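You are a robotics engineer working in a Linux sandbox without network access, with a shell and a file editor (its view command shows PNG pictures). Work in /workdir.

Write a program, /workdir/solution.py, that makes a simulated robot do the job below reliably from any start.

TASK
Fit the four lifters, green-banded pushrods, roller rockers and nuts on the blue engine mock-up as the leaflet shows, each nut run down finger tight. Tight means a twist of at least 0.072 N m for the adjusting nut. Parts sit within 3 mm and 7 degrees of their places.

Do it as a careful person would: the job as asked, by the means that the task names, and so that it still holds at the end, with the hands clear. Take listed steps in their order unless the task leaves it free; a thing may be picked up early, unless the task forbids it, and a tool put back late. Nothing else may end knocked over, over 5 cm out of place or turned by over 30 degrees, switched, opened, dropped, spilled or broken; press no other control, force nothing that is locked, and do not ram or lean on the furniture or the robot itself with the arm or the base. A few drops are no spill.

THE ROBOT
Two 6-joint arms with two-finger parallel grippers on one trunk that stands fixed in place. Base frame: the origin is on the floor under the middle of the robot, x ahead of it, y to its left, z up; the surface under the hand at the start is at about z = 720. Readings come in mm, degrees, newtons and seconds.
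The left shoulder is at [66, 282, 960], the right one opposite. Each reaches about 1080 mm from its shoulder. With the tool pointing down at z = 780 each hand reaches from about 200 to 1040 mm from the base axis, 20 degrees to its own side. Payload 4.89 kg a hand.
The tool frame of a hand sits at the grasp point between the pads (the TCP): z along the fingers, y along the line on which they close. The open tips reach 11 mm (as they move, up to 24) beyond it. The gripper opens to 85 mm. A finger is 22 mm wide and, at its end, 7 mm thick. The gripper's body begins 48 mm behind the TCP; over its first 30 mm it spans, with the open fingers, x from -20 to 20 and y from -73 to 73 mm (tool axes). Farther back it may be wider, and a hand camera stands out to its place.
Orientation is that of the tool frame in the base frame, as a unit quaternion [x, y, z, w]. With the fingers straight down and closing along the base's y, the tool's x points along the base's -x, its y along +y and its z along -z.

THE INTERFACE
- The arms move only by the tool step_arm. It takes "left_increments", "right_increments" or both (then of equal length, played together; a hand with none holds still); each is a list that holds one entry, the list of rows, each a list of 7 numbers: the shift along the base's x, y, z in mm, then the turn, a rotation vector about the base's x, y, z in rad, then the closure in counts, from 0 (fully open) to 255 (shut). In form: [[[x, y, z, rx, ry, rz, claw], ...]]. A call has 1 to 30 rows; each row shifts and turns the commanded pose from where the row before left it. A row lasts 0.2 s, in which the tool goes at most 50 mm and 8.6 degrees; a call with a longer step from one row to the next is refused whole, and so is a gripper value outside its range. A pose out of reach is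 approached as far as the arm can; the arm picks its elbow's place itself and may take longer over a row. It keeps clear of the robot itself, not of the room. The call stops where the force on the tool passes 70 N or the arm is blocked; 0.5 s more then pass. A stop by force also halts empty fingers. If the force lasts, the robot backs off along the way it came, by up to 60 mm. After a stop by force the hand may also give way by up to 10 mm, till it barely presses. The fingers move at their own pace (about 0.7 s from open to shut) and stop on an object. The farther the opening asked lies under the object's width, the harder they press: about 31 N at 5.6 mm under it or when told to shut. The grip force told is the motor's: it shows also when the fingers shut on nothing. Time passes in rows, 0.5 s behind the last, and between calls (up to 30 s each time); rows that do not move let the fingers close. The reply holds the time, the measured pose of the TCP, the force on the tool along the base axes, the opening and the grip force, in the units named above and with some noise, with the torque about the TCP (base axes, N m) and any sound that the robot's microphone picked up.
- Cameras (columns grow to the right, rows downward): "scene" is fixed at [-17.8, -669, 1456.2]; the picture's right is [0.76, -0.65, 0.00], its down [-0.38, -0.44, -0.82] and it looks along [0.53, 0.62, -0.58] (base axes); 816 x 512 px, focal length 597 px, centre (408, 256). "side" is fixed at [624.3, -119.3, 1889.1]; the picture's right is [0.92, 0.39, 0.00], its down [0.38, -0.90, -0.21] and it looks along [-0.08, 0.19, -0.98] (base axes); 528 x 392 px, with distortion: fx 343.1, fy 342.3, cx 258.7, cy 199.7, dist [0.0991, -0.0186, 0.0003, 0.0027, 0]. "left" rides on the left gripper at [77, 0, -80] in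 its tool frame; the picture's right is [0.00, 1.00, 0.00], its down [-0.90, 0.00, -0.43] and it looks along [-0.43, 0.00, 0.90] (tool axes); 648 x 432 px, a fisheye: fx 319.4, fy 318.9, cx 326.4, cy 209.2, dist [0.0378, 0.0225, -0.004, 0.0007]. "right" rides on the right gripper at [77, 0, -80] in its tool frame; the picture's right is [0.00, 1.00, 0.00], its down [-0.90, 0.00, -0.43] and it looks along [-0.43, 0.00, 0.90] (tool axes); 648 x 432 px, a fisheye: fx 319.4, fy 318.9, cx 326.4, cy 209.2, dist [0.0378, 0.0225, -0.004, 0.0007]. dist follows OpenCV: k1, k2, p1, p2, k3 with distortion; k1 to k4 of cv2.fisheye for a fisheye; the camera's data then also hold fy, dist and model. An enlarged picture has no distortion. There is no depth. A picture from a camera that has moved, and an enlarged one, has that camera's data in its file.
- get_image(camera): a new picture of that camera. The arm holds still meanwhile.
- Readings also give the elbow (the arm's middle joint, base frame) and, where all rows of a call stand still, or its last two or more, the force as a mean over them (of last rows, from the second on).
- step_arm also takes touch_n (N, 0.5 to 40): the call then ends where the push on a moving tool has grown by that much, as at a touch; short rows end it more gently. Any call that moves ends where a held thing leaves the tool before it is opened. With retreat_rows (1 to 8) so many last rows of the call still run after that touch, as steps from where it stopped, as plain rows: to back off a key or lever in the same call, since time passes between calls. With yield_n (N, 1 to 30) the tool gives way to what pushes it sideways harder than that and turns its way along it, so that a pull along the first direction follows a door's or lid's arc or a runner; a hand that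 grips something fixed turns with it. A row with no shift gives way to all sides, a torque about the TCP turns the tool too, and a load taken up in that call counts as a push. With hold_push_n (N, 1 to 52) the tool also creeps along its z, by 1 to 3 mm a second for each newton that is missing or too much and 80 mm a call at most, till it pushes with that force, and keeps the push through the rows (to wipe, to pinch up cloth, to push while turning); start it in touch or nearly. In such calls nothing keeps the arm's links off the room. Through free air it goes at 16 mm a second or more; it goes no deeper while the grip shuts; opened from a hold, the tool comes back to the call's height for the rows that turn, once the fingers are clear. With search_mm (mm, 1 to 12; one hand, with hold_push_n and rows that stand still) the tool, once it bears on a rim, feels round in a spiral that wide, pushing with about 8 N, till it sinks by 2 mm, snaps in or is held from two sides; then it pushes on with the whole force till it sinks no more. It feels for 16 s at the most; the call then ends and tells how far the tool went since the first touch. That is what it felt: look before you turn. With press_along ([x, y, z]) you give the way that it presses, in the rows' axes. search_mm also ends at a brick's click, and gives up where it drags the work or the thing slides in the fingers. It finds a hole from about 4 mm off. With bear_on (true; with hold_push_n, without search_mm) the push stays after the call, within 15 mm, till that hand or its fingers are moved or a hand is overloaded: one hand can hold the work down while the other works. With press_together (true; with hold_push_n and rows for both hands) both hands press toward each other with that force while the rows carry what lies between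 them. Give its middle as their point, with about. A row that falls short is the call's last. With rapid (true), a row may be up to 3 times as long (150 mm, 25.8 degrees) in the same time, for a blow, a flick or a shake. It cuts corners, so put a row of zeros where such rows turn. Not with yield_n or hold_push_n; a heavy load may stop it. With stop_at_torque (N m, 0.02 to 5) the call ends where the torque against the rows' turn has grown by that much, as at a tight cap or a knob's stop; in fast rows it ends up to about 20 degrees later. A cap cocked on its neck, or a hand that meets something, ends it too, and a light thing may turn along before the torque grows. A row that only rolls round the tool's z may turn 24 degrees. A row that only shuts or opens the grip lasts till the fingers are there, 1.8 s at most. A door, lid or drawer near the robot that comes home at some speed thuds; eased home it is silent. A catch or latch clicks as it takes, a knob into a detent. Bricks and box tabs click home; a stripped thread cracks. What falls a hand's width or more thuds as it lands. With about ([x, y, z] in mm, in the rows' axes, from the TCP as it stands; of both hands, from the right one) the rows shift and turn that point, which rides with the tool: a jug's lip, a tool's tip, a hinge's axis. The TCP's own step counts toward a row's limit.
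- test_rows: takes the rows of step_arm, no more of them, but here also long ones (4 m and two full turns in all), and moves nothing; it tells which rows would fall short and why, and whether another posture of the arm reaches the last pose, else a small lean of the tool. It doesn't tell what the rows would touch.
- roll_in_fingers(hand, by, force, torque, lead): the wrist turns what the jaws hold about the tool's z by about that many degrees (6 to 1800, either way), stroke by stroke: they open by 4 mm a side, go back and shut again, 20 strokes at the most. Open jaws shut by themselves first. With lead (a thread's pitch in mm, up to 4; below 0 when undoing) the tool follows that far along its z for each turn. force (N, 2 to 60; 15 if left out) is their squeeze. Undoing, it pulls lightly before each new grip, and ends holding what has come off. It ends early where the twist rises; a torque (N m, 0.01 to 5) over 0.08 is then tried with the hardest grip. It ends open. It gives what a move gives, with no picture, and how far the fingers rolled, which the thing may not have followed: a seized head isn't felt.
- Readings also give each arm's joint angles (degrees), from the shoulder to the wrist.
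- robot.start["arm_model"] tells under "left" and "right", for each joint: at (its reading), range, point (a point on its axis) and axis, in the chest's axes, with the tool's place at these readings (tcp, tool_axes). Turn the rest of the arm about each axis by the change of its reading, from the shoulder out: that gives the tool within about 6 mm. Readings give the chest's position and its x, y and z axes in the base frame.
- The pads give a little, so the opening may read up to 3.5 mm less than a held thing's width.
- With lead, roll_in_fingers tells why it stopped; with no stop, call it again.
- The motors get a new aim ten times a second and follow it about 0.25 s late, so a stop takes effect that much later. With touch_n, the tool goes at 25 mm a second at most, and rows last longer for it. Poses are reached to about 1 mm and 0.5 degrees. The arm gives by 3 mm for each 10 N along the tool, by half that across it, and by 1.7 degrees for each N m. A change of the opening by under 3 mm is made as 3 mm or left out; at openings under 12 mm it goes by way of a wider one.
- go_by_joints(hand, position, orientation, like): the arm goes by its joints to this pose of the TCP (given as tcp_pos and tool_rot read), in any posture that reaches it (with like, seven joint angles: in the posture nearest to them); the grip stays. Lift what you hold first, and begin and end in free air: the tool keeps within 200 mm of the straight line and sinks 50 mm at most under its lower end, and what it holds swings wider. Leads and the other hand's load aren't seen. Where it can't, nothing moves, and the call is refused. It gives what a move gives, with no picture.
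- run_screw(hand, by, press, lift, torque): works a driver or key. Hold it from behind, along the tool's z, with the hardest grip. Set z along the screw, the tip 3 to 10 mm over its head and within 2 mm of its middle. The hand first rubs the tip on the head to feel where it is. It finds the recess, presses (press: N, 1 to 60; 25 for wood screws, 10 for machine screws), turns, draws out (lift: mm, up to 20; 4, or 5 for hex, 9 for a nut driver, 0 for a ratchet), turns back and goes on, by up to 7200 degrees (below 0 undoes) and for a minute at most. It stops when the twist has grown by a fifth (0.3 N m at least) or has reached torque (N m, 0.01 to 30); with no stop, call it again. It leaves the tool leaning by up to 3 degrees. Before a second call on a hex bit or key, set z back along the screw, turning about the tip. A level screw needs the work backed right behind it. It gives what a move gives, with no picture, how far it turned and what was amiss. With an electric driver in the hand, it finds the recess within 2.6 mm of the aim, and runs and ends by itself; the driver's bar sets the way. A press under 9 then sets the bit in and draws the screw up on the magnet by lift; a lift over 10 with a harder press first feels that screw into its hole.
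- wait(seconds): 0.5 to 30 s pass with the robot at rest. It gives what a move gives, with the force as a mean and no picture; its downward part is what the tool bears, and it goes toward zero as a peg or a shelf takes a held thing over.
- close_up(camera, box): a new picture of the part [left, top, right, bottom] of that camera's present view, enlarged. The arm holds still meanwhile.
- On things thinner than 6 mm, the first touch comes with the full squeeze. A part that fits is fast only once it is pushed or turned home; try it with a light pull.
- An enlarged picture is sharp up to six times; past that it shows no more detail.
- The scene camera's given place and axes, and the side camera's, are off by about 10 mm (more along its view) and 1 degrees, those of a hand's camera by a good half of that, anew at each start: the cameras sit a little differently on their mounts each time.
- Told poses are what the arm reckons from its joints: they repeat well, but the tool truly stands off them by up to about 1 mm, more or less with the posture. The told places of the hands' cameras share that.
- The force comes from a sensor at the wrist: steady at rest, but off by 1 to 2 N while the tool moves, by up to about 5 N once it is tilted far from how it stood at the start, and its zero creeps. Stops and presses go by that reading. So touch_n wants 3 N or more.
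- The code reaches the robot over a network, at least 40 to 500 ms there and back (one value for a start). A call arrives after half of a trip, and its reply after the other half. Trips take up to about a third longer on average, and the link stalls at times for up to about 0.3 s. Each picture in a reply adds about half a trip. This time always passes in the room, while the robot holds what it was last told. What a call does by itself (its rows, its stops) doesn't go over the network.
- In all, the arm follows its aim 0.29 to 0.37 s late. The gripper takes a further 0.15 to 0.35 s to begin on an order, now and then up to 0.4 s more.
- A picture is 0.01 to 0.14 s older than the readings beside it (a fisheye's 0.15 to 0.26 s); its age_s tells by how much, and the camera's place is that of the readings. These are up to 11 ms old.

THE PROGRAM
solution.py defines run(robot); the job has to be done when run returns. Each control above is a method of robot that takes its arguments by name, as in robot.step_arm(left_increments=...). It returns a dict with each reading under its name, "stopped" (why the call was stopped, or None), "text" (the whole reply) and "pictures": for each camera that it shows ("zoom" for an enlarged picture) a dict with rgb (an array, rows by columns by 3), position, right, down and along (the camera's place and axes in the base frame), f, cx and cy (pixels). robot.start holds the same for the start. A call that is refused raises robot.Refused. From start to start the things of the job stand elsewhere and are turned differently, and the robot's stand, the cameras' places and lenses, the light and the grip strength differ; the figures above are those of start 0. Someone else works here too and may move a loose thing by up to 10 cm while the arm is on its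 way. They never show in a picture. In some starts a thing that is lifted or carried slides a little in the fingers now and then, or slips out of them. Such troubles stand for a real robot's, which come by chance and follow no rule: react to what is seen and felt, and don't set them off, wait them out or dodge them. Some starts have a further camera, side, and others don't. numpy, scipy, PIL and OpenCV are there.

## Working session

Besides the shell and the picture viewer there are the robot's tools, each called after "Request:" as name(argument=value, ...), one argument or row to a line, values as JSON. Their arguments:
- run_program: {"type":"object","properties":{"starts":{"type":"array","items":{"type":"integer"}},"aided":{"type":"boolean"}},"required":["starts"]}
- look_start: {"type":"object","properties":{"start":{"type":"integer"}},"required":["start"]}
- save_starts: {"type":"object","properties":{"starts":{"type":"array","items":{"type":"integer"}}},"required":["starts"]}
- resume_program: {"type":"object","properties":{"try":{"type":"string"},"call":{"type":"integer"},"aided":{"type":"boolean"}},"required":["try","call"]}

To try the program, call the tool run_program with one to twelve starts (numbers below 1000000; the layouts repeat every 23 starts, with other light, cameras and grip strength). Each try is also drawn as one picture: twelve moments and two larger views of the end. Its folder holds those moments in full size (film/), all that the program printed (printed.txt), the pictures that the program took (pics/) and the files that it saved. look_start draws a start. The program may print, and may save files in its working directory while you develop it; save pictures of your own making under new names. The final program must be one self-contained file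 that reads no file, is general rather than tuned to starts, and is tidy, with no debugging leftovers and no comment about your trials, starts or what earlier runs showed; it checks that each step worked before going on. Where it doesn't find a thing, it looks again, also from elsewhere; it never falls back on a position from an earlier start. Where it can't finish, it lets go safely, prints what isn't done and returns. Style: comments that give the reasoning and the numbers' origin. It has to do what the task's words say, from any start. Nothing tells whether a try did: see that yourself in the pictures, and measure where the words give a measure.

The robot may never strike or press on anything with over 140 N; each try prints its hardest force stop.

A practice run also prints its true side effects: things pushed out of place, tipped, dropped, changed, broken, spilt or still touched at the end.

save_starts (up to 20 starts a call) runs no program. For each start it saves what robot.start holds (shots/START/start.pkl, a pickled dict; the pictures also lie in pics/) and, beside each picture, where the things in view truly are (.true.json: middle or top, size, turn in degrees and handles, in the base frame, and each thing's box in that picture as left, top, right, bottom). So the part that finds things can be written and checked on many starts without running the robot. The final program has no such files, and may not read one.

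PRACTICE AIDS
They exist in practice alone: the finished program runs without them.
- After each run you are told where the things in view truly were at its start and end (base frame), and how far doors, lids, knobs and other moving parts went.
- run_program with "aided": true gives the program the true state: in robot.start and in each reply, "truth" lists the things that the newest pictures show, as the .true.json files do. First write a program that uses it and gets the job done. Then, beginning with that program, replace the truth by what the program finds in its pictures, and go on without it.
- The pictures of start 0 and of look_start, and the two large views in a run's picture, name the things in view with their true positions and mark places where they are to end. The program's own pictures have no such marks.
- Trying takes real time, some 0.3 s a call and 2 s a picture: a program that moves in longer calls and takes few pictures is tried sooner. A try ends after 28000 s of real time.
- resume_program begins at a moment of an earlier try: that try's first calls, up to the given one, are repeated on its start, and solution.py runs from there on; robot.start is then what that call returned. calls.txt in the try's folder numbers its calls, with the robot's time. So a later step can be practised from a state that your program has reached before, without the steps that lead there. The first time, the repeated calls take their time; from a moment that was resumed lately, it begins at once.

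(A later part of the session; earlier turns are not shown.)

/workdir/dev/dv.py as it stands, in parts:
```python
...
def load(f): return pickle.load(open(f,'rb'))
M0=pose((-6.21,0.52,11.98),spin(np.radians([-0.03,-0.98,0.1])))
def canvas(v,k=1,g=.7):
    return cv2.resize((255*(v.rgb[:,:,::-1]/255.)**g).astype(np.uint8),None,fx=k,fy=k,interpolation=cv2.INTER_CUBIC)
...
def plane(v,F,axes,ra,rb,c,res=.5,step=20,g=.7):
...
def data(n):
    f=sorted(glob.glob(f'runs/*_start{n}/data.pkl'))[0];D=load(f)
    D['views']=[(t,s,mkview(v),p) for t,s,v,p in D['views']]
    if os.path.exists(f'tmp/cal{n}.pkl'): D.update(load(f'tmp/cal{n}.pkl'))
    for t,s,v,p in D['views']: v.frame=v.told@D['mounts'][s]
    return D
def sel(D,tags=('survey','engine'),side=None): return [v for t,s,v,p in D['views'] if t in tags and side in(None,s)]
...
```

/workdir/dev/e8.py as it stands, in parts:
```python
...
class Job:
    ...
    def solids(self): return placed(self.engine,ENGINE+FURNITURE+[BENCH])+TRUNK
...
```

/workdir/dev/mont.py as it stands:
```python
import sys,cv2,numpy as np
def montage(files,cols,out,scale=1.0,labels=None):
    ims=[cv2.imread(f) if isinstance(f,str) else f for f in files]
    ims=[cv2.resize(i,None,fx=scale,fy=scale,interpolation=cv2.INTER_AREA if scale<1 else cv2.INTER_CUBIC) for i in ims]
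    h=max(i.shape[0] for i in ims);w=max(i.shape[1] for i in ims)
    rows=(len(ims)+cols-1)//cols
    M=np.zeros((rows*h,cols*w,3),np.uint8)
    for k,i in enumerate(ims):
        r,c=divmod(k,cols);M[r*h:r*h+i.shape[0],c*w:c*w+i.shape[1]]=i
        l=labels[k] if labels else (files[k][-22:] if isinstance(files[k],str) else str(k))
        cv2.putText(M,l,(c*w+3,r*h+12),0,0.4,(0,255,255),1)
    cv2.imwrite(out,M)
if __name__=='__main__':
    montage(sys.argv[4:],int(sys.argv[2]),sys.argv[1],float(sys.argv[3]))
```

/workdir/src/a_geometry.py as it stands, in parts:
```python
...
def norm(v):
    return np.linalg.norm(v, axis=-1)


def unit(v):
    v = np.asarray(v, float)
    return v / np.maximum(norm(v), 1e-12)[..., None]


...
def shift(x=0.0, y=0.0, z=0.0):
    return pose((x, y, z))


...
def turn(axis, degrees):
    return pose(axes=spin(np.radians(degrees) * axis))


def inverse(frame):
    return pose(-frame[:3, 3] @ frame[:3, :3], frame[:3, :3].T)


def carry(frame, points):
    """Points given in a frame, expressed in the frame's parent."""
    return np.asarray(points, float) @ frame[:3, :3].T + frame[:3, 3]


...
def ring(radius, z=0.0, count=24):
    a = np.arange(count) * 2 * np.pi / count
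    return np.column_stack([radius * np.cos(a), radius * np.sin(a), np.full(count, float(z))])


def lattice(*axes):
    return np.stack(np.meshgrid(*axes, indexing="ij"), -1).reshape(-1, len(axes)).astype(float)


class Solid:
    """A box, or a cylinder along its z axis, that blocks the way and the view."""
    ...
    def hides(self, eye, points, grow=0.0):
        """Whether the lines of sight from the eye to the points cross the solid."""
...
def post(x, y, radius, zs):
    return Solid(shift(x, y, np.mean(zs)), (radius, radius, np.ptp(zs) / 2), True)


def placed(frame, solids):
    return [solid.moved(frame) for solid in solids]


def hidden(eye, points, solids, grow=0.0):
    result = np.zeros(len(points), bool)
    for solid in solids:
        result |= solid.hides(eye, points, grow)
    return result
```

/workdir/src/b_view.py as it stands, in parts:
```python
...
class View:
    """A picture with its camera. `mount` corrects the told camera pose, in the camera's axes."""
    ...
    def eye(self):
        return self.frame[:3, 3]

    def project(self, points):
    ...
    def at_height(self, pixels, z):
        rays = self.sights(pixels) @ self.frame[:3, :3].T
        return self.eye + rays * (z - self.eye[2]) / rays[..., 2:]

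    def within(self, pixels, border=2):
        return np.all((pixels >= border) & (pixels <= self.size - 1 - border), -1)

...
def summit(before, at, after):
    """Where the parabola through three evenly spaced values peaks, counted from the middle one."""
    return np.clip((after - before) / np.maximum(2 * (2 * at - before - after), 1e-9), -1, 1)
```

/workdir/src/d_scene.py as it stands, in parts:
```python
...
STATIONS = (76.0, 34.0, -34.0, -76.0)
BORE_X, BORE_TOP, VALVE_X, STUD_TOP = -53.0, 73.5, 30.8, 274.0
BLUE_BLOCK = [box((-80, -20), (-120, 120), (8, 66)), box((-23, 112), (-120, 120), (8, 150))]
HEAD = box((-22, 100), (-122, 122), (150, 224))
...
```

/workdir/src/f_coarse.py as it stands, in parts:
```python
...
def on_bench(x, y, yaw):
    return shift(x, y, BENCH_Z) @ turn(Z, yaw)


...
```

View /workdir/tmp/a.png

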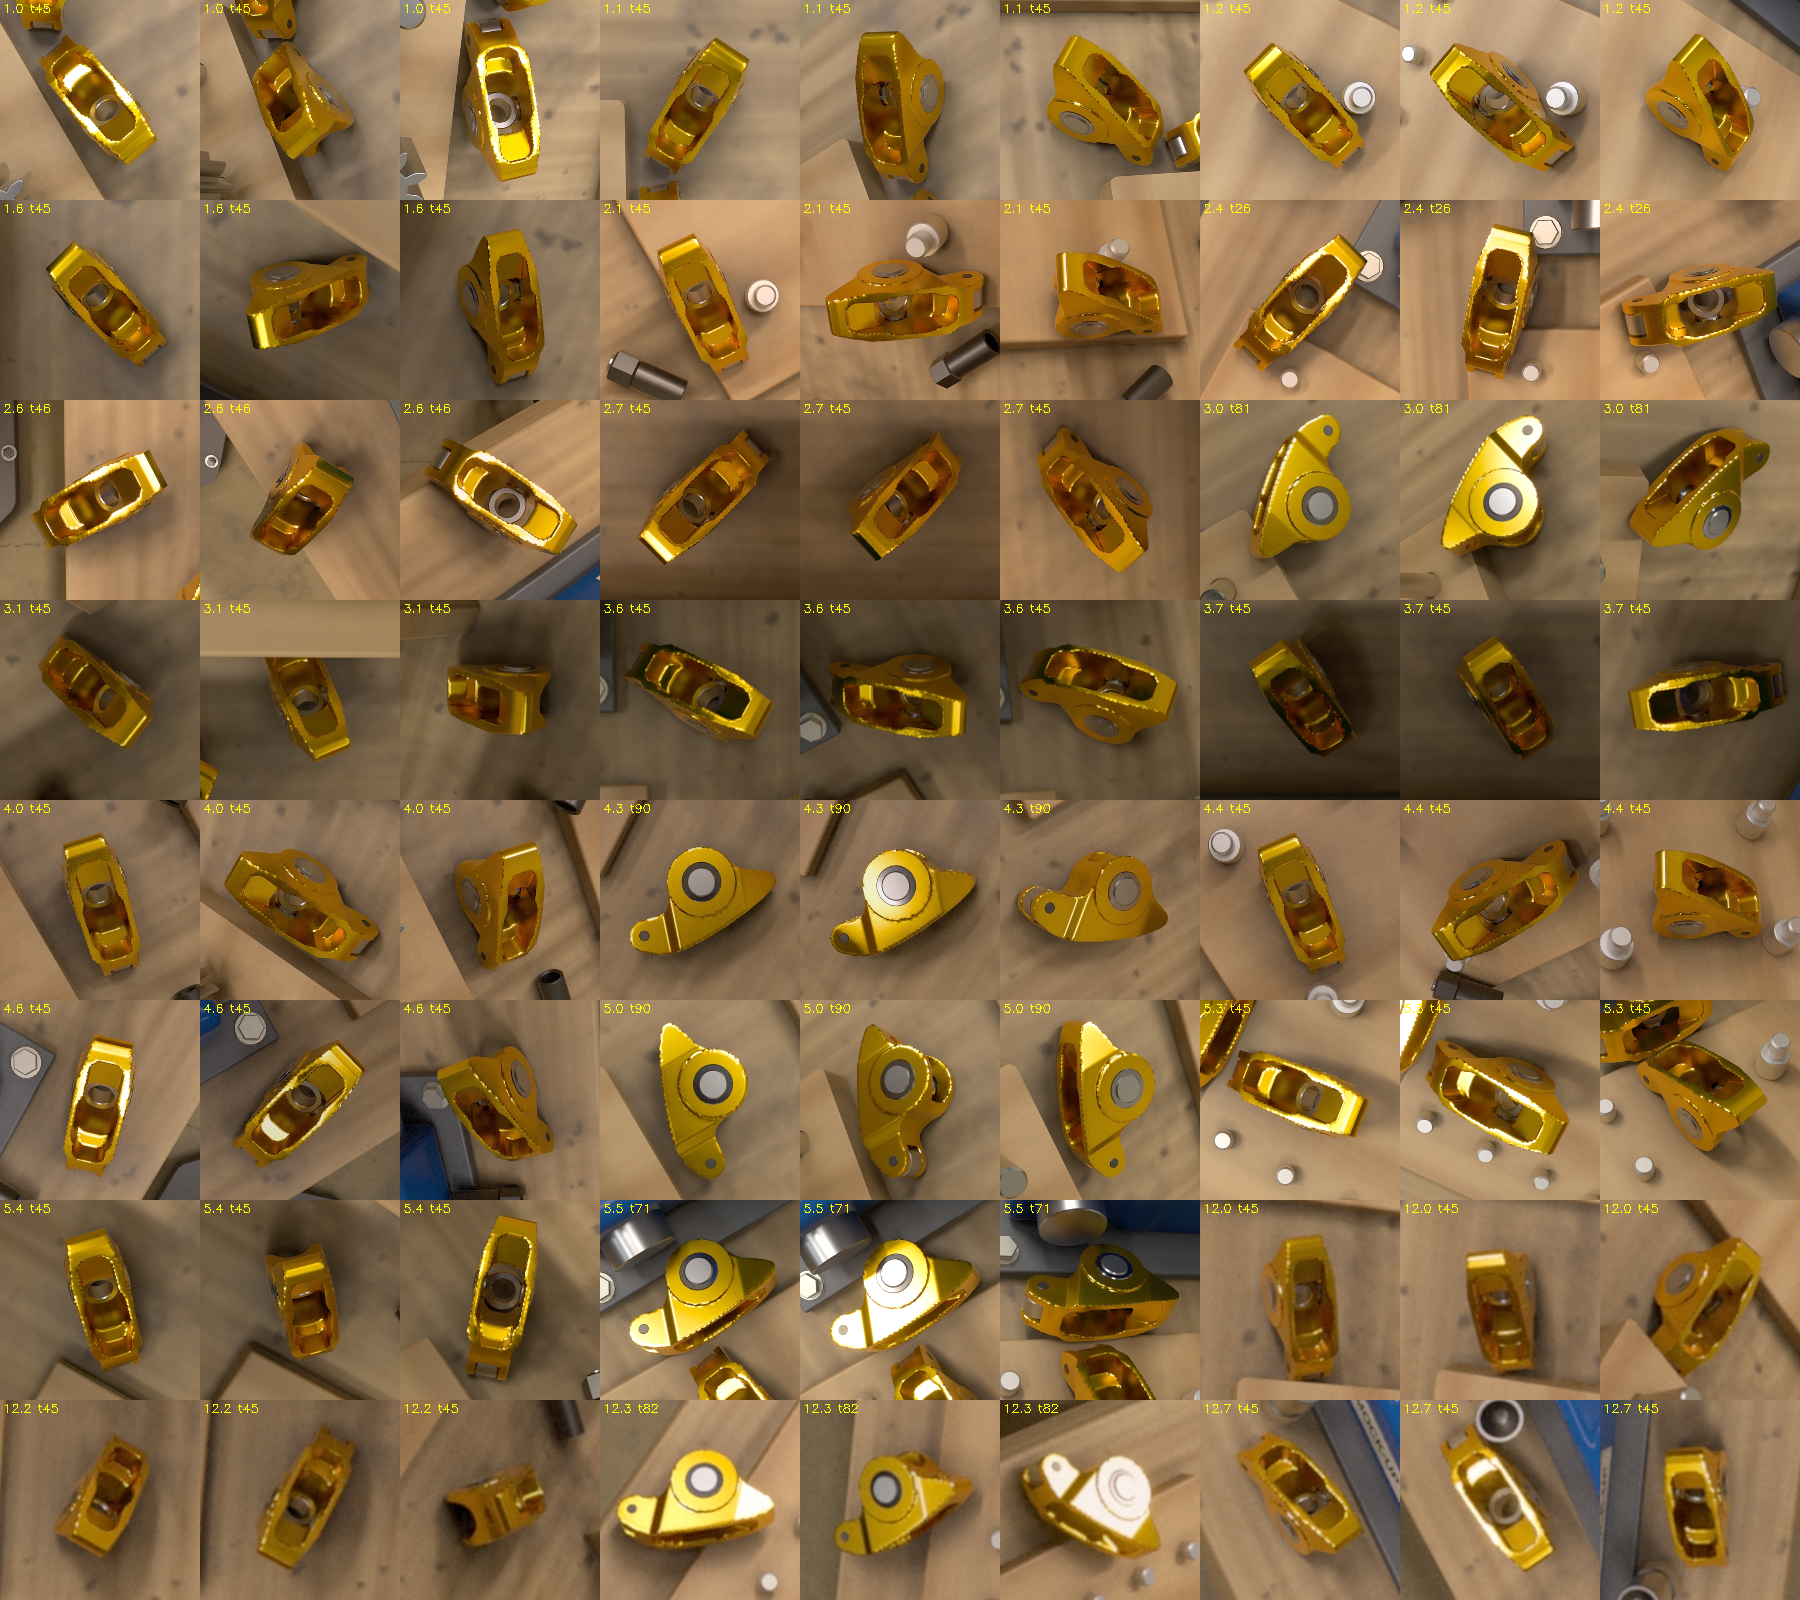

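```bash
cd /workdir && cat > src/h_edges.py <<'E'


# ------------------------------------------------------------------- matching shapes to pictures

def shades(rgb):
    """Brightness and warmth as logarithms, so that edges in the shade count like lit ones."""
    r, g, b = np.moveaxis(np.log(rgb + np.float32(12)), -1, 0)
    return np.dstack([(r + g + b) / 3, 0.7 * (r - b)])


def gilding(rgb):
    """One for gold, which has next to no blue in it or else glares white; zero for the rest."""
    r, g, b = np.moveaxis(cv2.GaussianBlur(np.float32(rgb), (0, 0), 1), -1, 0)
    gold = np.clip((0.52 - (b + 2) / (g + 1)) / 0.24, 0, 1) * (r > 0.8 * g) * (r < 2.6 * g)
    return np.maximum(gold, np.clip((g - 238) / 10, 0, 1))[..., None]


class Edges:
    """A picture's edges, indexed so that the nearest one of a given direction is had at once."""

    DIRECTIONS = 12

    def __init__(self, channels):
        smooth = np.atleast_3d(cv2.GaussianBlur(channels, (0, 0), 1.3))
        slopes = np.stack(np.gradient(smooth, axis=(1, 0)), -1)
        slope = np.take_along_axis(slopes, norm(slopes).argmax(2)[..., None, None], 2)[:, :, 0]
        strength = norm(slope)
        grain = max(np.median(strength), 0.03 * strength.max())
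        dx, dy = np.int16(np.moveaxis(slope, -1, 0) * 100 / grain).copy()
        v, u = np.nonzero(cv2.Canny(dx, dy, 160, 320, L2gradient=True))
        pixels, across = np.column_stack([u, v]), unit(slope[v, u])
        profile = [ndimage.map_coordinates(strength, (pixels + k * across).T[::-1], order=1)
                   for k in (-1, 0, 1)]
        self.points = np.vstack([pixels + summit(*profile)[:, None] * across, (1e4, 1e4)])
        self.nearest = np.zeros((self.DIRECTIONS, *strength[::2, ::2].shape), np.int32)
        for nearest, direction in zip(self.nearest, ring(1, 0, 2 * self.DIRECTIONS)):
            chosen = np.flatnonzero(np.abs(across @ direction[:2]) > np.cos(np.radians(17)))
            owner = np.full(nearest.shape, -1)
            owner[v[chosen] // 2, u[chosen] // 2] = chosen
            _, labels = cv2.distanceTransformWithLabels(np.uint8(owner < 0), cv2.DIST_L2, 3,
                                                        labelType=cv2.DIST_LABEL_PIXEL)
            nearest[:] = np.append(-1, owner[owner >= 0])[labels]


def edge_misses(view, channels, points, tangents):
    """How far the nearest like-directed edge lies from each point: in all, and straight across."""
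    if channels not in view.cache:
        view.cache[channels] = Edges(channels(view.rgb))
    edges, pixels = view.cache[channels], view.project(points)
    along = unit(view.project(points + tangents) - pixels)
    direction = np.rint(np.arctan2(along[..., 0], -along[..., 1]) * edges.DIRECTIONS / np.pi)
    u, v = np.moveaxis(np.clip(pixels + 0.5, 0, view.size - 1).astype(int) // 2, -1, 0)
    miss = edges.points[edges.nearest[direction.astype(int) % edges.DIRECTIONS, v, u]] - pixels
    across = miss[..., 0] * along[..., 1] - miss[..., 1] * along[..., 0]
    beside = np.maximum(np.abs(np.sum(miss * along, -1)) - 2, 0)  # the index is 2 pixels coarse
    size = (points - view.eye) @ view.frame[:3, 2] / view.focal[0]
    return np.hypot(across, beside) * size, across * size, view.within(pixels)


def creases(points, tangents, face, other=None, radius=0.0):
    """Edge samples. One shows where either of its faces does; a radius makes it a round flank."""
    columns = np.broadcast_arrays(points, unit(tangents), face, face if other is None else other)
    return np.column_stack([*columns, np.full(len(points), radius)])


def straight(corners, spacing, face=Z):
    """Edge samples along a chain of corners."""
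    corners, result = np.asarray(corners, float), []
    for a, b in zip(corners, corners[1:]):
        count = max(1, round(norm(b - a) / spacing))
        result.append(creases(a + np.outer((np.arange(count) + 0.5) / count, b - a), b - a, face))
    return np.vstack(result)


def rim(radius, z, count, face=Z, outer=False, at=(0, 0)):
    """A circle round an upright axis. An outer one also shows with the flank that it borders."""
    out = ring(1, 0, count)
    return creases(radius * out + (*at, z), np.cross(Z, out), face, out if outer else None)


def flanks(radius, zs, count, at=(0, 0)):
    """The two outlines of an upright cylinder."""
    points = np.linspace((*at, zs[0]), (*at, zs[1]), 2 * count + 1)[1::2]
    return np.vstack([creases(points, way, X, -X, radius) for way in (Z, -Z)])


class Shape:
    """The edges by which a thing is known. Gold things are matched by their outline alone."""

    def __init__(self, *edges, channels=shades):
        edges, self.channels = np.vstack(edges), channels
        self.points, self.tangents, self.face, self.other = np.split(edges[:, :12], 4, 1)
        self.radii = edges[:, 12:]

    def compare(self, view, frames, blockers):
        """For each frame and sample: its place, the way across, the misses, and if it shows."""
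        axes, origins = frames[:, :3, :3], frames[:, None, :3, 3]
        sight = unit((view.eye - origins) @ axes - self.points)
        first, second = (np.sum(sight * face, -1) > 0 for face in (self.face, self.other))
        across = unit(np.cross(sight, self.tangents))
        offsets, across, tangents = (vectors @ axes.transpose(0, 2, 1) for vectors in
                                     (self.points + self.radii * across, across, self.tangents))
        distance, miss, shown = edge_misses(view, self.channels, origins + offsets, tangents)
        shown &= first ^ second if self.channels is gilding else first | second
        shown &= np.abs(np.sum(sight * self.tangents, -1)) < 0.97
        shown[shown] = ~hidden(view.eye, (origins + offsets)[shown], [*blockers, *view.fingers])
        return offsets, across, distance, miss, shown

    def scores(self, views, frames, blockers=(), tolerance=0.6):
        """For each frame, the share of the edges in view that the pictures bear out."""
        found, shown = 0.0, 0.0
        for view in views:
            _, _, distance, _, visible = self.compare(view, frames, blockers)
            found += np.sum(visible * np.exp(-(distance / tolerance) ** 2 / 2), 1)
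            shown += np.sum(visible, 1)
        return found / np.maximum(shown, 0.4 * len(self.points))

    def fit(self, views, frames, blockers=(), free=(1, 1, 1, 1, 1, 1), reach=4.0, keep=4):
        """Draws guessed frames onto the edges, dropping the worse; gives the best and its score.

        `free` tells how readily a frame shifts along and turns about the base's x, y and z.
        """
        frames = np.array(frames, float).reshape(-1, 4, 4)
        extent = norm(self.points - self.points.mean(0)).mean()
        damping = np.diag(0.3 * np.repeat([1, extent ** 2], 3) / np.maximum(free, 1e-9))
        for tolerance in np.geomspace(reach, 0.45, 14):
            system, pull, found, shown = damping, 0.0, 0.0, 0.0
            for view in views:
                offsets, across, distance, miss, visible = self.compare(view, frames, blockers)
                weight = visible * np.exp(-(distance / tolerance) ** 2 / 2)
                lever = np.concatenate([across, np.cross(offsets, across)], -1)
                weighted = (lever * weight[..., None]).transpose(0, 2, 1)
                system, pull = system + weighted @ lever, pull + weighted @ miss[..., None]
                found, shown = found + weight.sum(1), shown + visible.sum(1)
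            steps = np.linalg.solve(system, pull)[..., 0]
            frames[:, :3, 3] += steps[:, :3]
            frames[:, :3, :3] = Rotation.from_rotvec(steps[:, 3:]).as_matrix() @ frames[:, :3, :3]
            if tolerance < 0.6 * reach:
                order = np.argsort(-found / np.maximum(shown, 0.4 * len(self.points)))
                frames = frames[order[:max(keep, int(0.65 * len(frames)))]]
        scores = self.scores(views, frames, blockers)
        return frames[scores.argmax()], scores.max()
E
python - <<'E'
s=open('/workdir/src/a_geometry.py').read()
s=s.replace('''    result = np.zeros(len(points), bool)
    for solid in solids:
        result |= solid.hides(eye, points, grow)
    return result''','''    """Which points the solids hide from an eye. Solids well beside the bundle of sights are skipped."""
    result = np.zeros(len(points), bool)
    if len(points) and len(solids):
        middle = points.mean(0)
        way, spread = middle - eye, norm(points - middle).max() + 2 * grow
        places = np.array([solid.frame[:3, 3] for solid in solids]) - eye
        beside = norm(places - np.outer(np.clip(places @ way / (way @ way), 0, 1), way))
        for i in np.flatnonzero(beside < spread + norm([solid.half for solid in solids])):
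            result |= solids[i].hides(eye, points, grow)
    return result''')
open('/workdir/src/a_geometry.py','w').write(s)
E
ls runs/005_start0/*.pkl | xargs -n1 basename | tr '\n' ' '
cat > tmp/t3.py <<'E'
exec(open('dev/dv.py').read())
E0=on_bench(518,20,0)
for f in sorted(glob.glob('runs/005_start0/*.pkl')):
    p=load(f);v=View(p,M0)
    if v.model is None: print(f[-12:],carry(inverse(E0),v.eye).round(),carry(inverse(E0),v.at_height(v.centre,720+200)).round(),v.focal[0].round())
E
python tmp/t3.py
```

```text
l_a0.pkl l_a1.pkl l_b0.pkl l_b1.pkl l_b2.pkl l_r0.pkl l_r1.pkl r_e0.pkl r_e1.pkl r_e10.pkl r_e2.pkl r_e3.pkl r_e4.pkl r_e5.pkl r_e6.pkl r_e7.pkl r_e8.pkl r_e9.pkl r_k0.pkl r_k1.pkl r_k2.pkl r_k3.pkl r_k4.pkl r_k5.pkl r_k6.pkl r_k7.pkl r_k8.pkl r_n0.pkl r_n1.pkl r_n2.pkl r_s00.pkl r_s01.pkl r_s02.pkl r_s03.pkl r_s04.pkl r_s05.pkl r_s06.pkl r_s07.pkl r_s08.pkl r_s09.pkl r_s10.pkl r_s11.pkl r_sz00.pkl r_sz01.pkl r_sz02.pkl r_sz03.pkl r_sz04.pkl r_sz05.pkl r_sz06.pkl r_sz07.pkl r_sz08.pkl r_sz09.pkl r_sz10.pkl r_sz11.pkl rt0/l_a0.pkl [-162.  329.  228.] [-161.  328.  200.] 2034.0
rt0/l_a1.pkl [-264.  328.  180.] [-278.  328.  200.] 2034.0
rt0/l_b0.pkl [-157.  186.  209.] [-155.  186.  200.] 2034.0
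rt0/l_b1.pkl [-274.  187.  139.] [-345.  188.  200.] 2034.0
rt0/l_b2.pkl [-274.  187.  139.] [-345.  190.  200.] 2034.0
rt0/l_r0.pkl [-119.  243.  227.] [-72. 242. 200.] 790.0
rt0/l_r1.pkl [-50. 290. 261.] [ 53. 288. 200.] 2034.0
rt0/r_e0.pkl [  2.  13. 498.] [  5.   8. 200.] 718.0
rt0/r_e1.pkl [-126.  -64.  466.] [ 37.  28. 200.] 718.0
t0/r_e10.pkl [  29. -338.  303.] [  32. -190.  200.] 718.0
rt0/r_e2.pkl [-129.   92.  470.] [ 40. -15. 200.] 718.0
rt0/r_e3.pkl [-293.   13.  312.] [ 83.   6. 200.] 718.0
rt0/r_e4.pkl [-289.   13.  200.] [-289.   13.  200.] 718.0
rt0/r_e5.pkl [-212.  -69.  299.] [-137.  -34.  200.] 718.0
rt0/r_e6.pkl [-214.   96.  302.] [-138.   56.  200.] 718.0
rt0/r_e7.pkl [-115.   13.  421.] [-72.   9. 200.] 718.0
rt0/r_e8.pkl [  29. -355.  332.] [ 34. -66. 200.] 718.0
rt0/r_k0.pkl [ -38. -402.  236.] [ -38. -403.  200.] 1684.0
rt0/r_k1.pkl [-192. -404.  173.] [-219. -403.  200.] 1684.0
rt0/r_k2.pkl [-151. -518.  159.] [-187. -553.  200.] 1684.0
rt0/r_k3.pkl [ -31. -562.  159.] [ -32. -611.  200.] 1684.0
rt0/r_k4.pkl [  76. -500.  174.] [  94. -519.  200.] 1684.0
rt0/r_k5.pkl [-131. -403.  215.] [-124. -403.  200.] 1684.0
rt0/r_k6.pkl [-152. -292.  172.] [-171. -272.  200.] 1684.0
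rt0/r_k7.pkl [ -45. -242.  173.] [ -44. -215.  200.] 1684.0
rt0/r_k8.pkl [  66. -284.  174.] [  85. -266.  200.] 1684.0
rt0/r_n0.pkl [-151. -171.  186.] [-152. -171.  200.] 2034.0
rt0/r_n1.pkl [-282. -170.  110.] [-410. -168.  200.] 2034.0
rt0/r_n2.pkl [-260. -226.  110.] [-378. -276.  200.] 2034.0
0/r_sz00.pkl [ -95. -546.  467.] [ -74. -551.  200.] 718.0
0/r_sz01.pkl [ 105. -546.  467.] [ 125. -551.  200.] 718.0
0/r_sz02.pkl [ 106. -406.  467.] [ 133. -409.  200.] 718.0
0/r_sz03.pkl [ -91. -406.  466.] [ -67. -409.  200.] 718.0
0/r_sz04.pkl [ -98. -276.  467.] [ -80. -280.  200.] 718.0
0/r_sz05.pkl [ 101. -275.  466.] [ 119. -279.  200.] 718.0
0/r_sz06.pkl [ 107. -147.  467.] [ 130. -150.  200.] 718.0
0/r_sz07.pkl [ -93. -146.  466.] [ -70. -149.  200.] 718.0
0/r_sz08.pkl [-98.  -6. 466.] [-79. -10. 200.] 718.0
0/r_sz09.pkl [102.  -7. 467.] [123. -13. 200.] 718.0
0/r_sz10.pkl [101.  35. 465.] [123.  33. 200.] 718.0
0/r_sz11.pkl [-94. 123. 466.] [-74. 118. 200.] 718.0
```

```bash
cd /workdir && cat > tmp/t3.py <<'E'
exec(open('dev/dv.py').read())
E0=on_bench(518,20,0)
V=lambda s:View(load(f'runs/005_start0/r_{s}.pkl'),M0)
a=plane(V('e7'),E0,(1,0),(-130,130),(-50,20),225.5,.15,10,.5)
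b=plane(V('e0'),E0,(1,0),(-130,130),(-50,110),224,.15,10,.5)
cv2.imwrite('tmp/a.png',np.vstack([a,b]))
E
python tmp/t3.py
```

```text
(no output)
```

View /workdir/tmp/a.png

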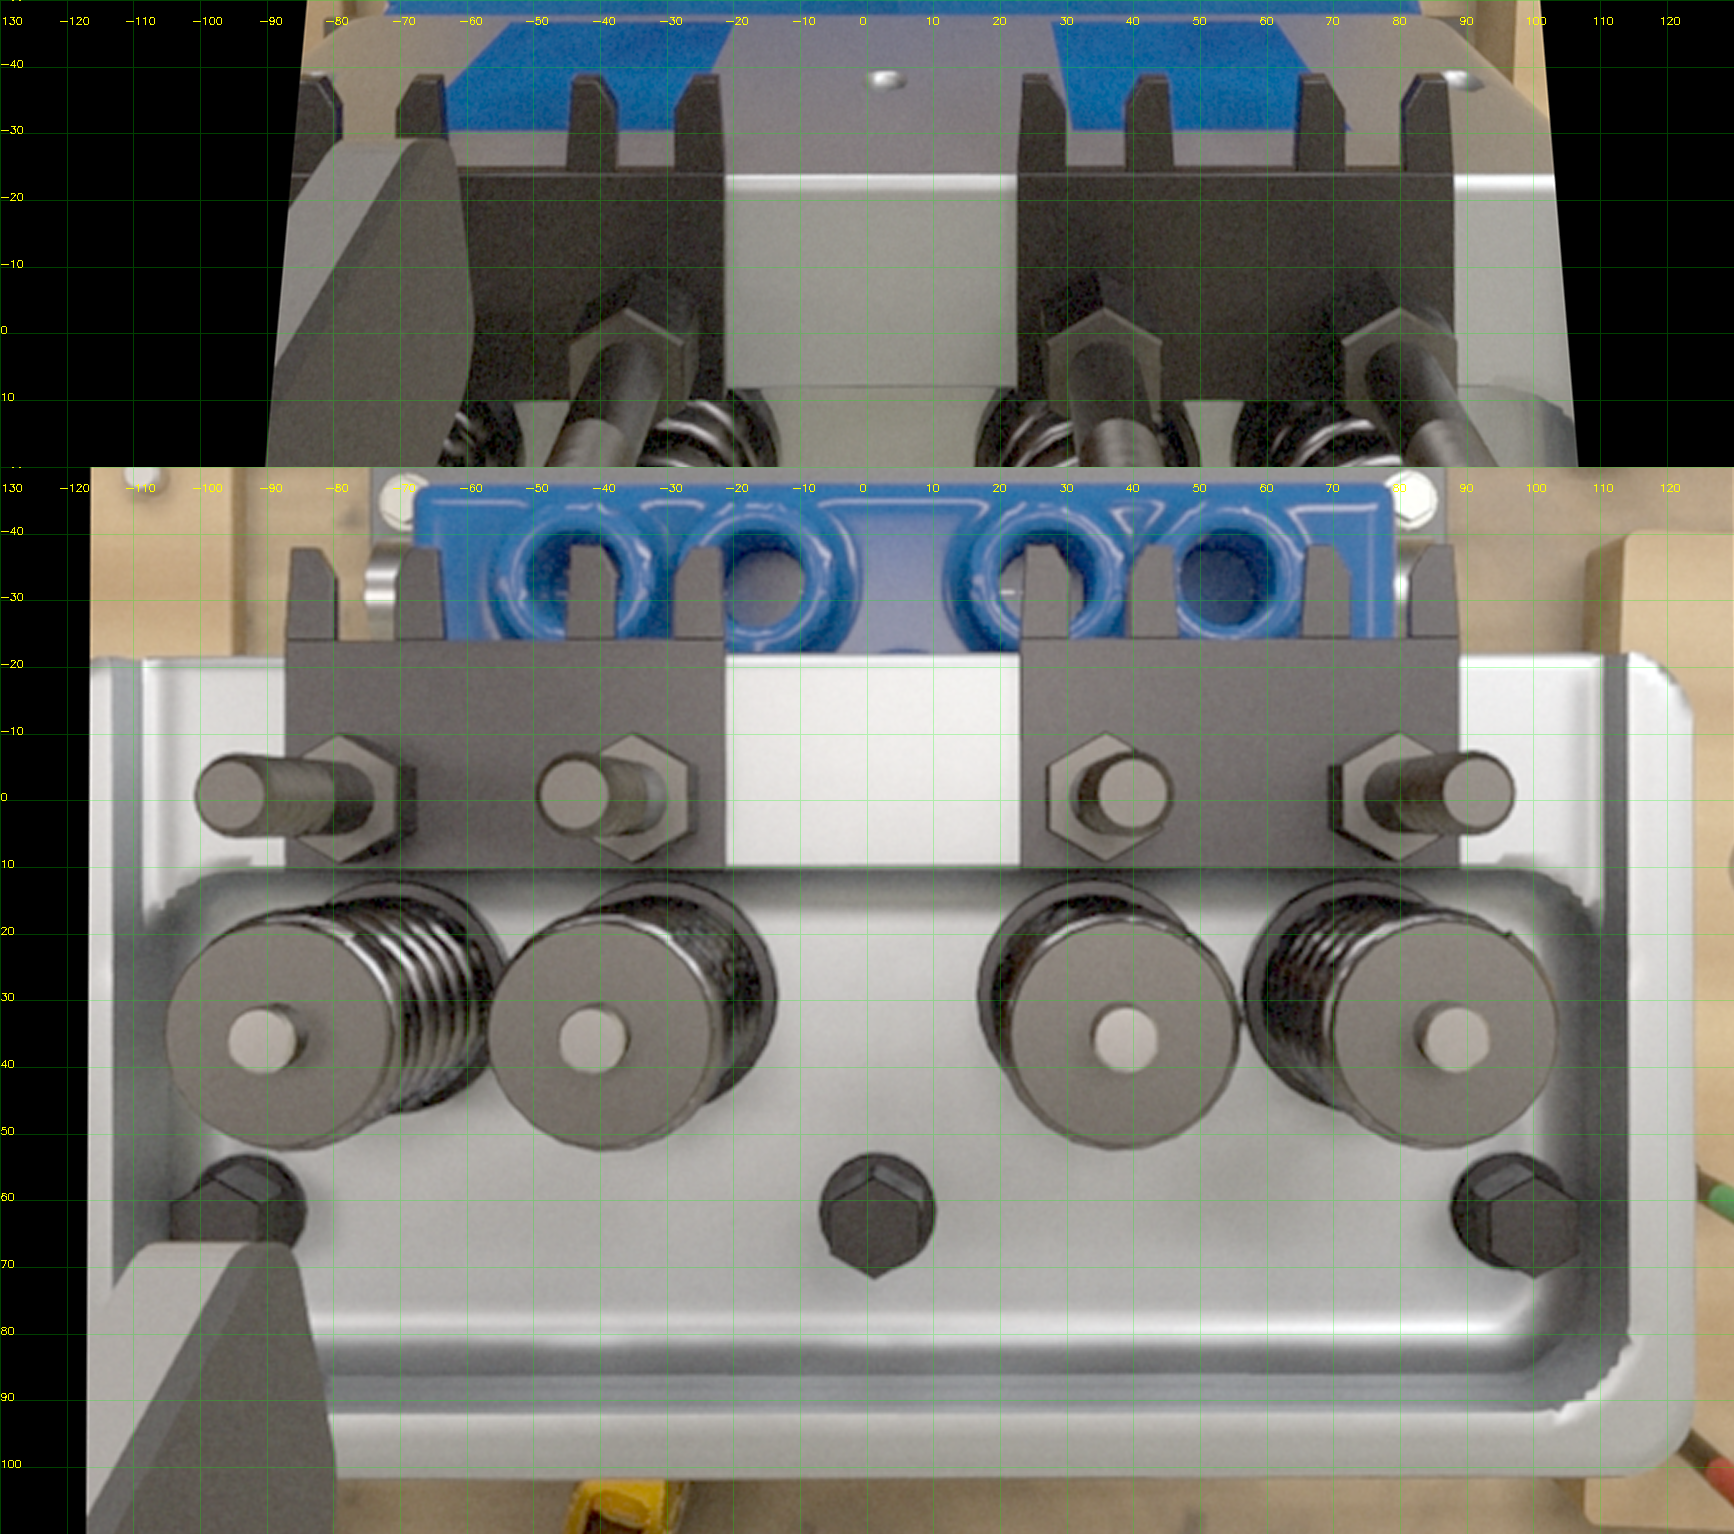

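```bash
cd /workdir && ls src && tail -5 src/h_edges.py && grep -n "def hidden" -A12 src/a_geometry.py
```

```text
a_geometry.py
b_view.py
c_body.py
d_scene.py
e_arm.py
f_coarse.py
g_calib.py
h_edges.py
            if tolerance < 0.6 * reach:
                order = np.argsort(-found / np.maximum(shown, 0.4 * len(self.points)))
                frames = frames[order[:max(keep, int(0.65 * len(frames)))]]
        scores = self.scores(views, frames, blockers)
        return frames[scores.argmax()], scores.max()
153:def hidden(eye, points, solids, grow=0.0):
154-    """Which points the solids hide from an eye. Solids well beside the bundle of sights are skipped."""
155-    result = np.zeros(len(points), bool)
156-    if len(points) and len(solids):
157-        middle = points.mean(0)
158-        way, spread = middle - eye, norm(points - middle).max() + 2 * grow
159-        places = np.array([solid.frame[:3, 3] for solid in solids]) - eye
160-        beside = norm(places - np.outer(np.clip(places @ way / (way @ way), 0, 1), way))
161-        for i in np.flatnonzero(beside < spread + norm([solid.half for solid in solids])):
162-            result |= solids[i].hides(eye, points, grow)
163-    return result
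164-
165-
```

```bash
cd /workdir && cat >> src/h_edges.py <<'E'


def scan(views, frame, xs, ys, edges, yaws, blockers, count):
    """Lays a level figure at every place and turn within a range; gives the likeliest frames."""
    step, level = 2.0, ring(1, 0, 24)[:12]
    xs, ys = np.arange(*xs, step), np.arange(*ys, step)
    grid = carry(frame, lattice(xs, ys, edges[:1, 2]))
    support, looks = np.zeros((12, len(grid)), np.float32), np.full(len(grid), 0.3, np.float32)
    for view in views:
        seen = np.flatnonzero(view.within(view.project(grid)))
        seen = seen[~hidden(view.eye, grid[seen], [*blockers, *view.fingers])]
        distance, _, _ = edge_misses(view, shades, grid[None, seen], (level @ frame[:3, :3].T)[:, None])
        support[:, seen] += np.exp(-(distance / 1.2) ** 2 / 2)
        looks[seen] += 1
    pad = int(norm(edges[:, :2]).max() / step) + 2
    support = np.pad((support / looks).reshape(12, len(xs), len(ys)), ((0, 0), (pad, pad), (pad, pad)))
    totals = np.zeros((len(yaws), len(xs), len(ys)), np.float32)
    for total, yaw in zip(totals, yaws):
        cells = np.rint(carry(turn(Z, yaw), edges[:, :3]) / step).astype(int) + pad
        for (i, j, _), k in zip(cells, np.abs(carry(turn(Z, yaw), edges[:, 3:6]) @ level.T).argmax(1)):
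            total += support[k, i:i + len(xs), j:j + len(ys)]
    best = totals.max(0)
    peaks = np.argwhere((best == ndimage.maximum_filter(best, 7)) & (best > 0))
    peaks = sorted(map(tuple, peaks), key=lambda cell: -best[cell])[:count]
    return [frame @ shift(xs[i], ys[j]) @ turn(Z, yaws[totals[:, i, j].argmax()]) for i, j in peaks]
E
cat > src/i_models.py <<'E'


def rectangle(xs, ys, z, spacing):
    return straight([(xs[i], ys[j], z) for i, j in ((0, 0), (1, 0), (1, 1), (0, 1), (0, 0))], spacing)


GUIDE_EDGES = np.vstack(
    [straight([(-34, y, 225.5), (10, y, 225.5)], 5) for y in (-88, -22, 22, 88)]
    + [straight([(-34, y + dy, 225.5), (-25, y + dy, 225.5)], 4) for y in STATIONS for dy in (-4.6, 4.6)]
    + [straight([(-24.5, y - half, 225.5), (-24.5, y + half, 225.5)], 3)
       for y, half in [(55, 9), (-55, 9), *zip(STATIONS, [4] * 4)]])
ENGINE_SHAPE = Shape(
    GUIDE_EDGES, rectangle((-92, 122), (-144, 144), 8, 14),
    *[rim(7.5, 9.5, 12, at=(x, y)) for x in (-82, 112) for y in (-134, 134)],
    *[rim(radius, z, 12, at=(x, y)) for y in STATIONS for x, radius, z in
      ((VALVE_X, 4, 264), (VALVE_X, 14.5, 259), (0, 4.5, STUD_TOP), (BORE_X, 12, BORE_TOP - 2))])
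E
cat >> dev/dv.py <<'E'
def overlay(im,v,shape,F,k=1,blockers=()):
    off,ac,d,m,sh=shape.compare(v,F[None],blockers)
    for p,dd in zip(v.project(F[:3,3]+off[0][sh[0]]),d[0][sh[0]]):
        cv2.circle(im,tuple(np.int32(((p+.5)*k-.5)*16)),16,(0,255,0) if dd<.6 else (0,0,255),-1,cv2.LINE_AA,4)
    return im
def six(F): return np.r_[F[:3,3],np.degrees(Rotation.from_matrix(F[:3,:3]).as_rotvec())]
E
cat > tmp/t3.py <<'E'
exec(open('dev/dv.py').read())
for n in NS:
    D=data(n);E=D['E'];R=[]
    for s in('left','right'):
        V=sel(D,side=s);t=time.time()
        c=scan(V,E,(-80,50),(-130,130),GUIDE_EDGES,np.arange(-12,13,1.5),[],4);t1=time.time()-t
        B=placed(E,[Solid(b.frame,b.half-4) for b in(HEAD,*BLUE_BLOCK)])
        F,sc=ENGINE_SHAPE.fit(V,c,(),(1,1,1,0,0,1),3)
        B=placed(F,[Solid(b.frame,b.half-1) for b in(HEAD,*BLUE_BLOCK)])
        F,sc=ENGINE_SHAPE.fit(V,F,B,(1,1,1,0,0,1),2);R.append(F)
        print(n,s,six(F)[[0,1,2,5]],round(sc,2),round(t1,1),round(time.time()-t,1),end=' | ')
        if n==12 and s=='left': montage([overlay(canvas(v),v,ENGINE_SHAPE,F,1,B) for v in V[4:10]],3,'tmp/a.png')
    print(six(inverse(R[0])@R[1])[[0,1,2,5]])
E
python tmp/t3.py
```

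```text
1 left [ 567.82 -216.68  720.92    0.23] 0.18 0.9 1.2 | 1 right [ 568.77 -230.84  721.64    0.04] 0.59 0.8 1.1 | [  0.9  -14.16   0.72  -0.18]
2 left [518.32  20.97 722.5   -0.04] 0.55 0.8 1.1 | 2 right [517.92  20.53 721.16  -0.04] 0.6 0.8 1.1 | [-0.39 -0.44 -1.33  0.  ]
3 left [568.46  70.31 719.95   0.07] 0.58 0.8 1.1 | 3 right [567.21  71.01 718.75   0.8 ] 0.47 0.8 1.1 | [-1.25  0.7  -1.2   0.73]
4 left [518.08  22.49 720.82   0.09] 0.58 0.8 1.2 | 4 right [516.83  20.54 720.92   0.12] 0.62 0.8 1.2 | [-1.26 -1.95  0.1   0.02]
5 left [ 566.95 -129.96  719.16    0.12] 0.6 0.8 1.2 | 5 right [ 566.41 -128.96  720.44   -0.1 ] 0.44 0.9 1.2 | [-0.54  1.01  1.28 -0.23]
6 left [ 567.45 -229.82  719.83    0.05] 0.61 0.8 1.1 | 6 right [ 567.9  -230.89  719.26   -0.22] 0.56 0.8 1.1 | [ 0.45 -1.08 -0.57 -0.26]
7 left [ 667.49 -129.    719.42    0.04] 0.58 0.8 1.2 | 7 right [ 666.82 -130.14  718.5    -0.13] 0.56 0.8 1.2 | [-0.67 -1.14 -0.91 -0.17]
8 left [617.03 -31.16 720.78  -0.09] 0.59 0.8 1.1 | 8 right [613.93 -22.65 720.26   0.35] 0.2 0.8 1.1 | [-3.11  8.51 -0.53  0.44]
9 left [704.25  26.57 720.17  45.01] 0.56 0.8 1.2 | 9 right [703.99  26.46 722.97  45.06] 0.57 0.8 1.2 | [-0.26  0.1   2.81  0.05]
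10 left [ 566.44 -228.65  721.51   -0.05] 0.59 0.8 1.2 | 10 right [ 566.89 -230.33  719.89    0.05] 0.62 0.8 1.1 | [ 0.45 -1.68 -1.62  0.1 ]
12 left [568.04 -30.31 720.43  -0.01] 0.6 0.8 1.2 | 12 right [568.06 -30.48 721.2    0.01] 0.6 0.9 1.2 | [ 0.02 -0.16  0.77  0.02]
13 left [ 667.25 -430.21  720.5    -0.04] 0.55 0.8 1.2 | 13 right [ 668.08 -429.85  721.53   -0.01] 0.62 0.8 1.2 | [0.84 0.35 1.03 0.03]
15 left [ 617.34 -179.97  720.07    0.09] 0.59 0.9 1.3 | 15 right [ 617.02 -180.82  720.89    0.06] 0.59 0.8 1.2 | [-0.32 -0.85  0.83 -0.03]
17 left [ 516.92 -179.97  719.77    0.  ] 0.58 0.8 1.1 | 17 right [ 517.7  -181.19  720.28   -0.04] 0.61 0.8 1.2 | [ 0.78 -1.22  0.51 -0.04]
18 left [568.09 170.09 720.97   0.04] 0.59 0.8 1.2 | 18 right [566.45 169.39 718.85  -0.09] 0.57 1.0 1.3 | [-1.64 -0.7  -2.12 -0.13]
20 left [ 517.57 -279.62  720.47    0.04] 0.58 0.9 1.2 | 20 right [ 517.64 -279.98  718.74   -0.06] 0.59 0.8 1.2 | [ 0.07 -0.36 -1.73 -0.1 ]
```

View /workdir/tmp/a.png

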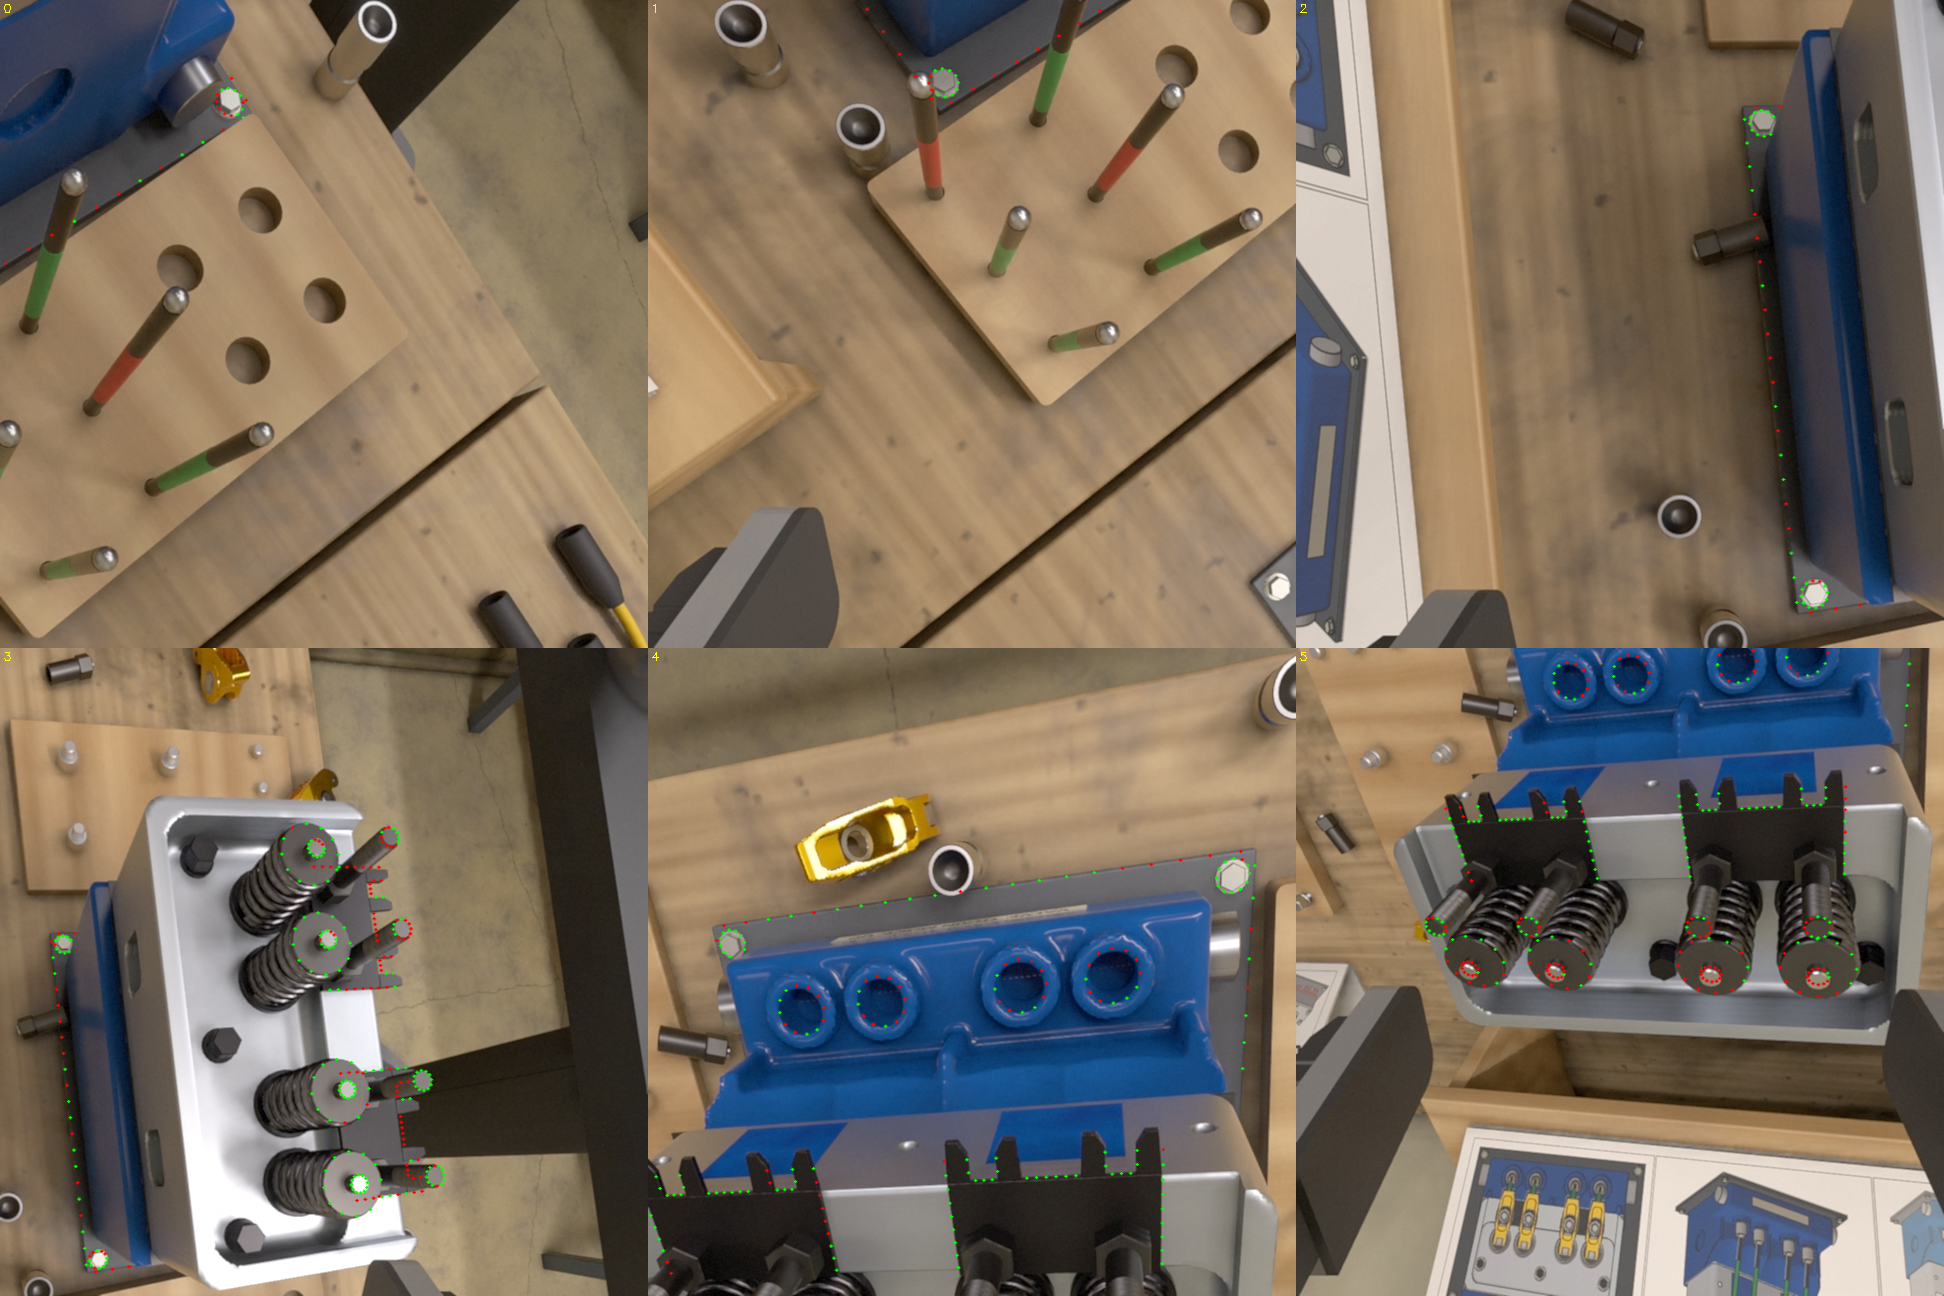

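```bash
cd /workdir && cat > tmp/t4.py <<'E'
exec(open('dev/dv.py').read())
SH=[Solid(b.frame,b.half-1) for b in(HEAD,*BLUE_BLOCK)]+[post(VALVE_X,y,13.5,(215,257)) for y in STATIONS]
out=[]
def one(v,E):
    v.frame=v.told
    c=[f for dz in(-14,-7,0,7,14) for f in scan([v],shift(z=dz)@E,(-90,60),(-140,140),GUIDE_EDGES,np.arange(-12,13,1.5),[],2)]
    F,sc=ENGINE_SHAPE.fit([v],c,(),(1,1,1,1,1,1),4)
    F,sc=ENGINE_SHAPE.fit([v],F,placed(F,SH),(1,1,1,1,1,1),3)
    v.cache={};out.append((v.__dict__|{'fingers':[f.__dict__ for f in v.fingers]},F,sc));return sc
for n in NS:
    D=data(n);t=time.time();print(n,np.array([one(v,D['E']) for v in sel(D,('engine',))]),round(time.time()-t,1))
print(np.array([one(View(load(f'runs/005_start0/r_e{k}.pkl')),on_bench(518,20,0)) for k in (0,1,2,7)]))
pickle.dump(out,open('tmp/engfits.pkl','wb'))
E
python tmp/t4.py
```

```text
1 [0.66 0.63 0.65 0.62] 1.4
2 [0.65 0.57 0.64 0.66] 1.4
3 [0.64 0.61 0.66 0.58] 1.4
4 [0.64 0.6  0.66 0.66] 1.5
5 [0.65 0.64 0.69 0.57] 1.6
6 [0.68 0.66 0.68 0.66] 1.6
7 [0.7  0.62 0.66 0.69] 1.5
8 [0.64 0.65 0.67 0.59] 1.4
9 [0.6  0.61 0.69 0.59] 1.5
10 [0.63 0.61 0.69 0.6 ] 1.4
12 [0.65 0.63 0.65 0.6 ] 1.4
13 [0.65 0.62 0.66 0.66] 1.6
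15 [0.67 0.65 0.67 0.58] 1.7
17 [0.59 0.6  0.67 0.66] 1.6
18 [0.62 0.57 0.67 0.65] 1.5
20 [0.65 0.67 0.68 0.66] 1.4
[0.76 0.65 0.67 0.7 ]
```

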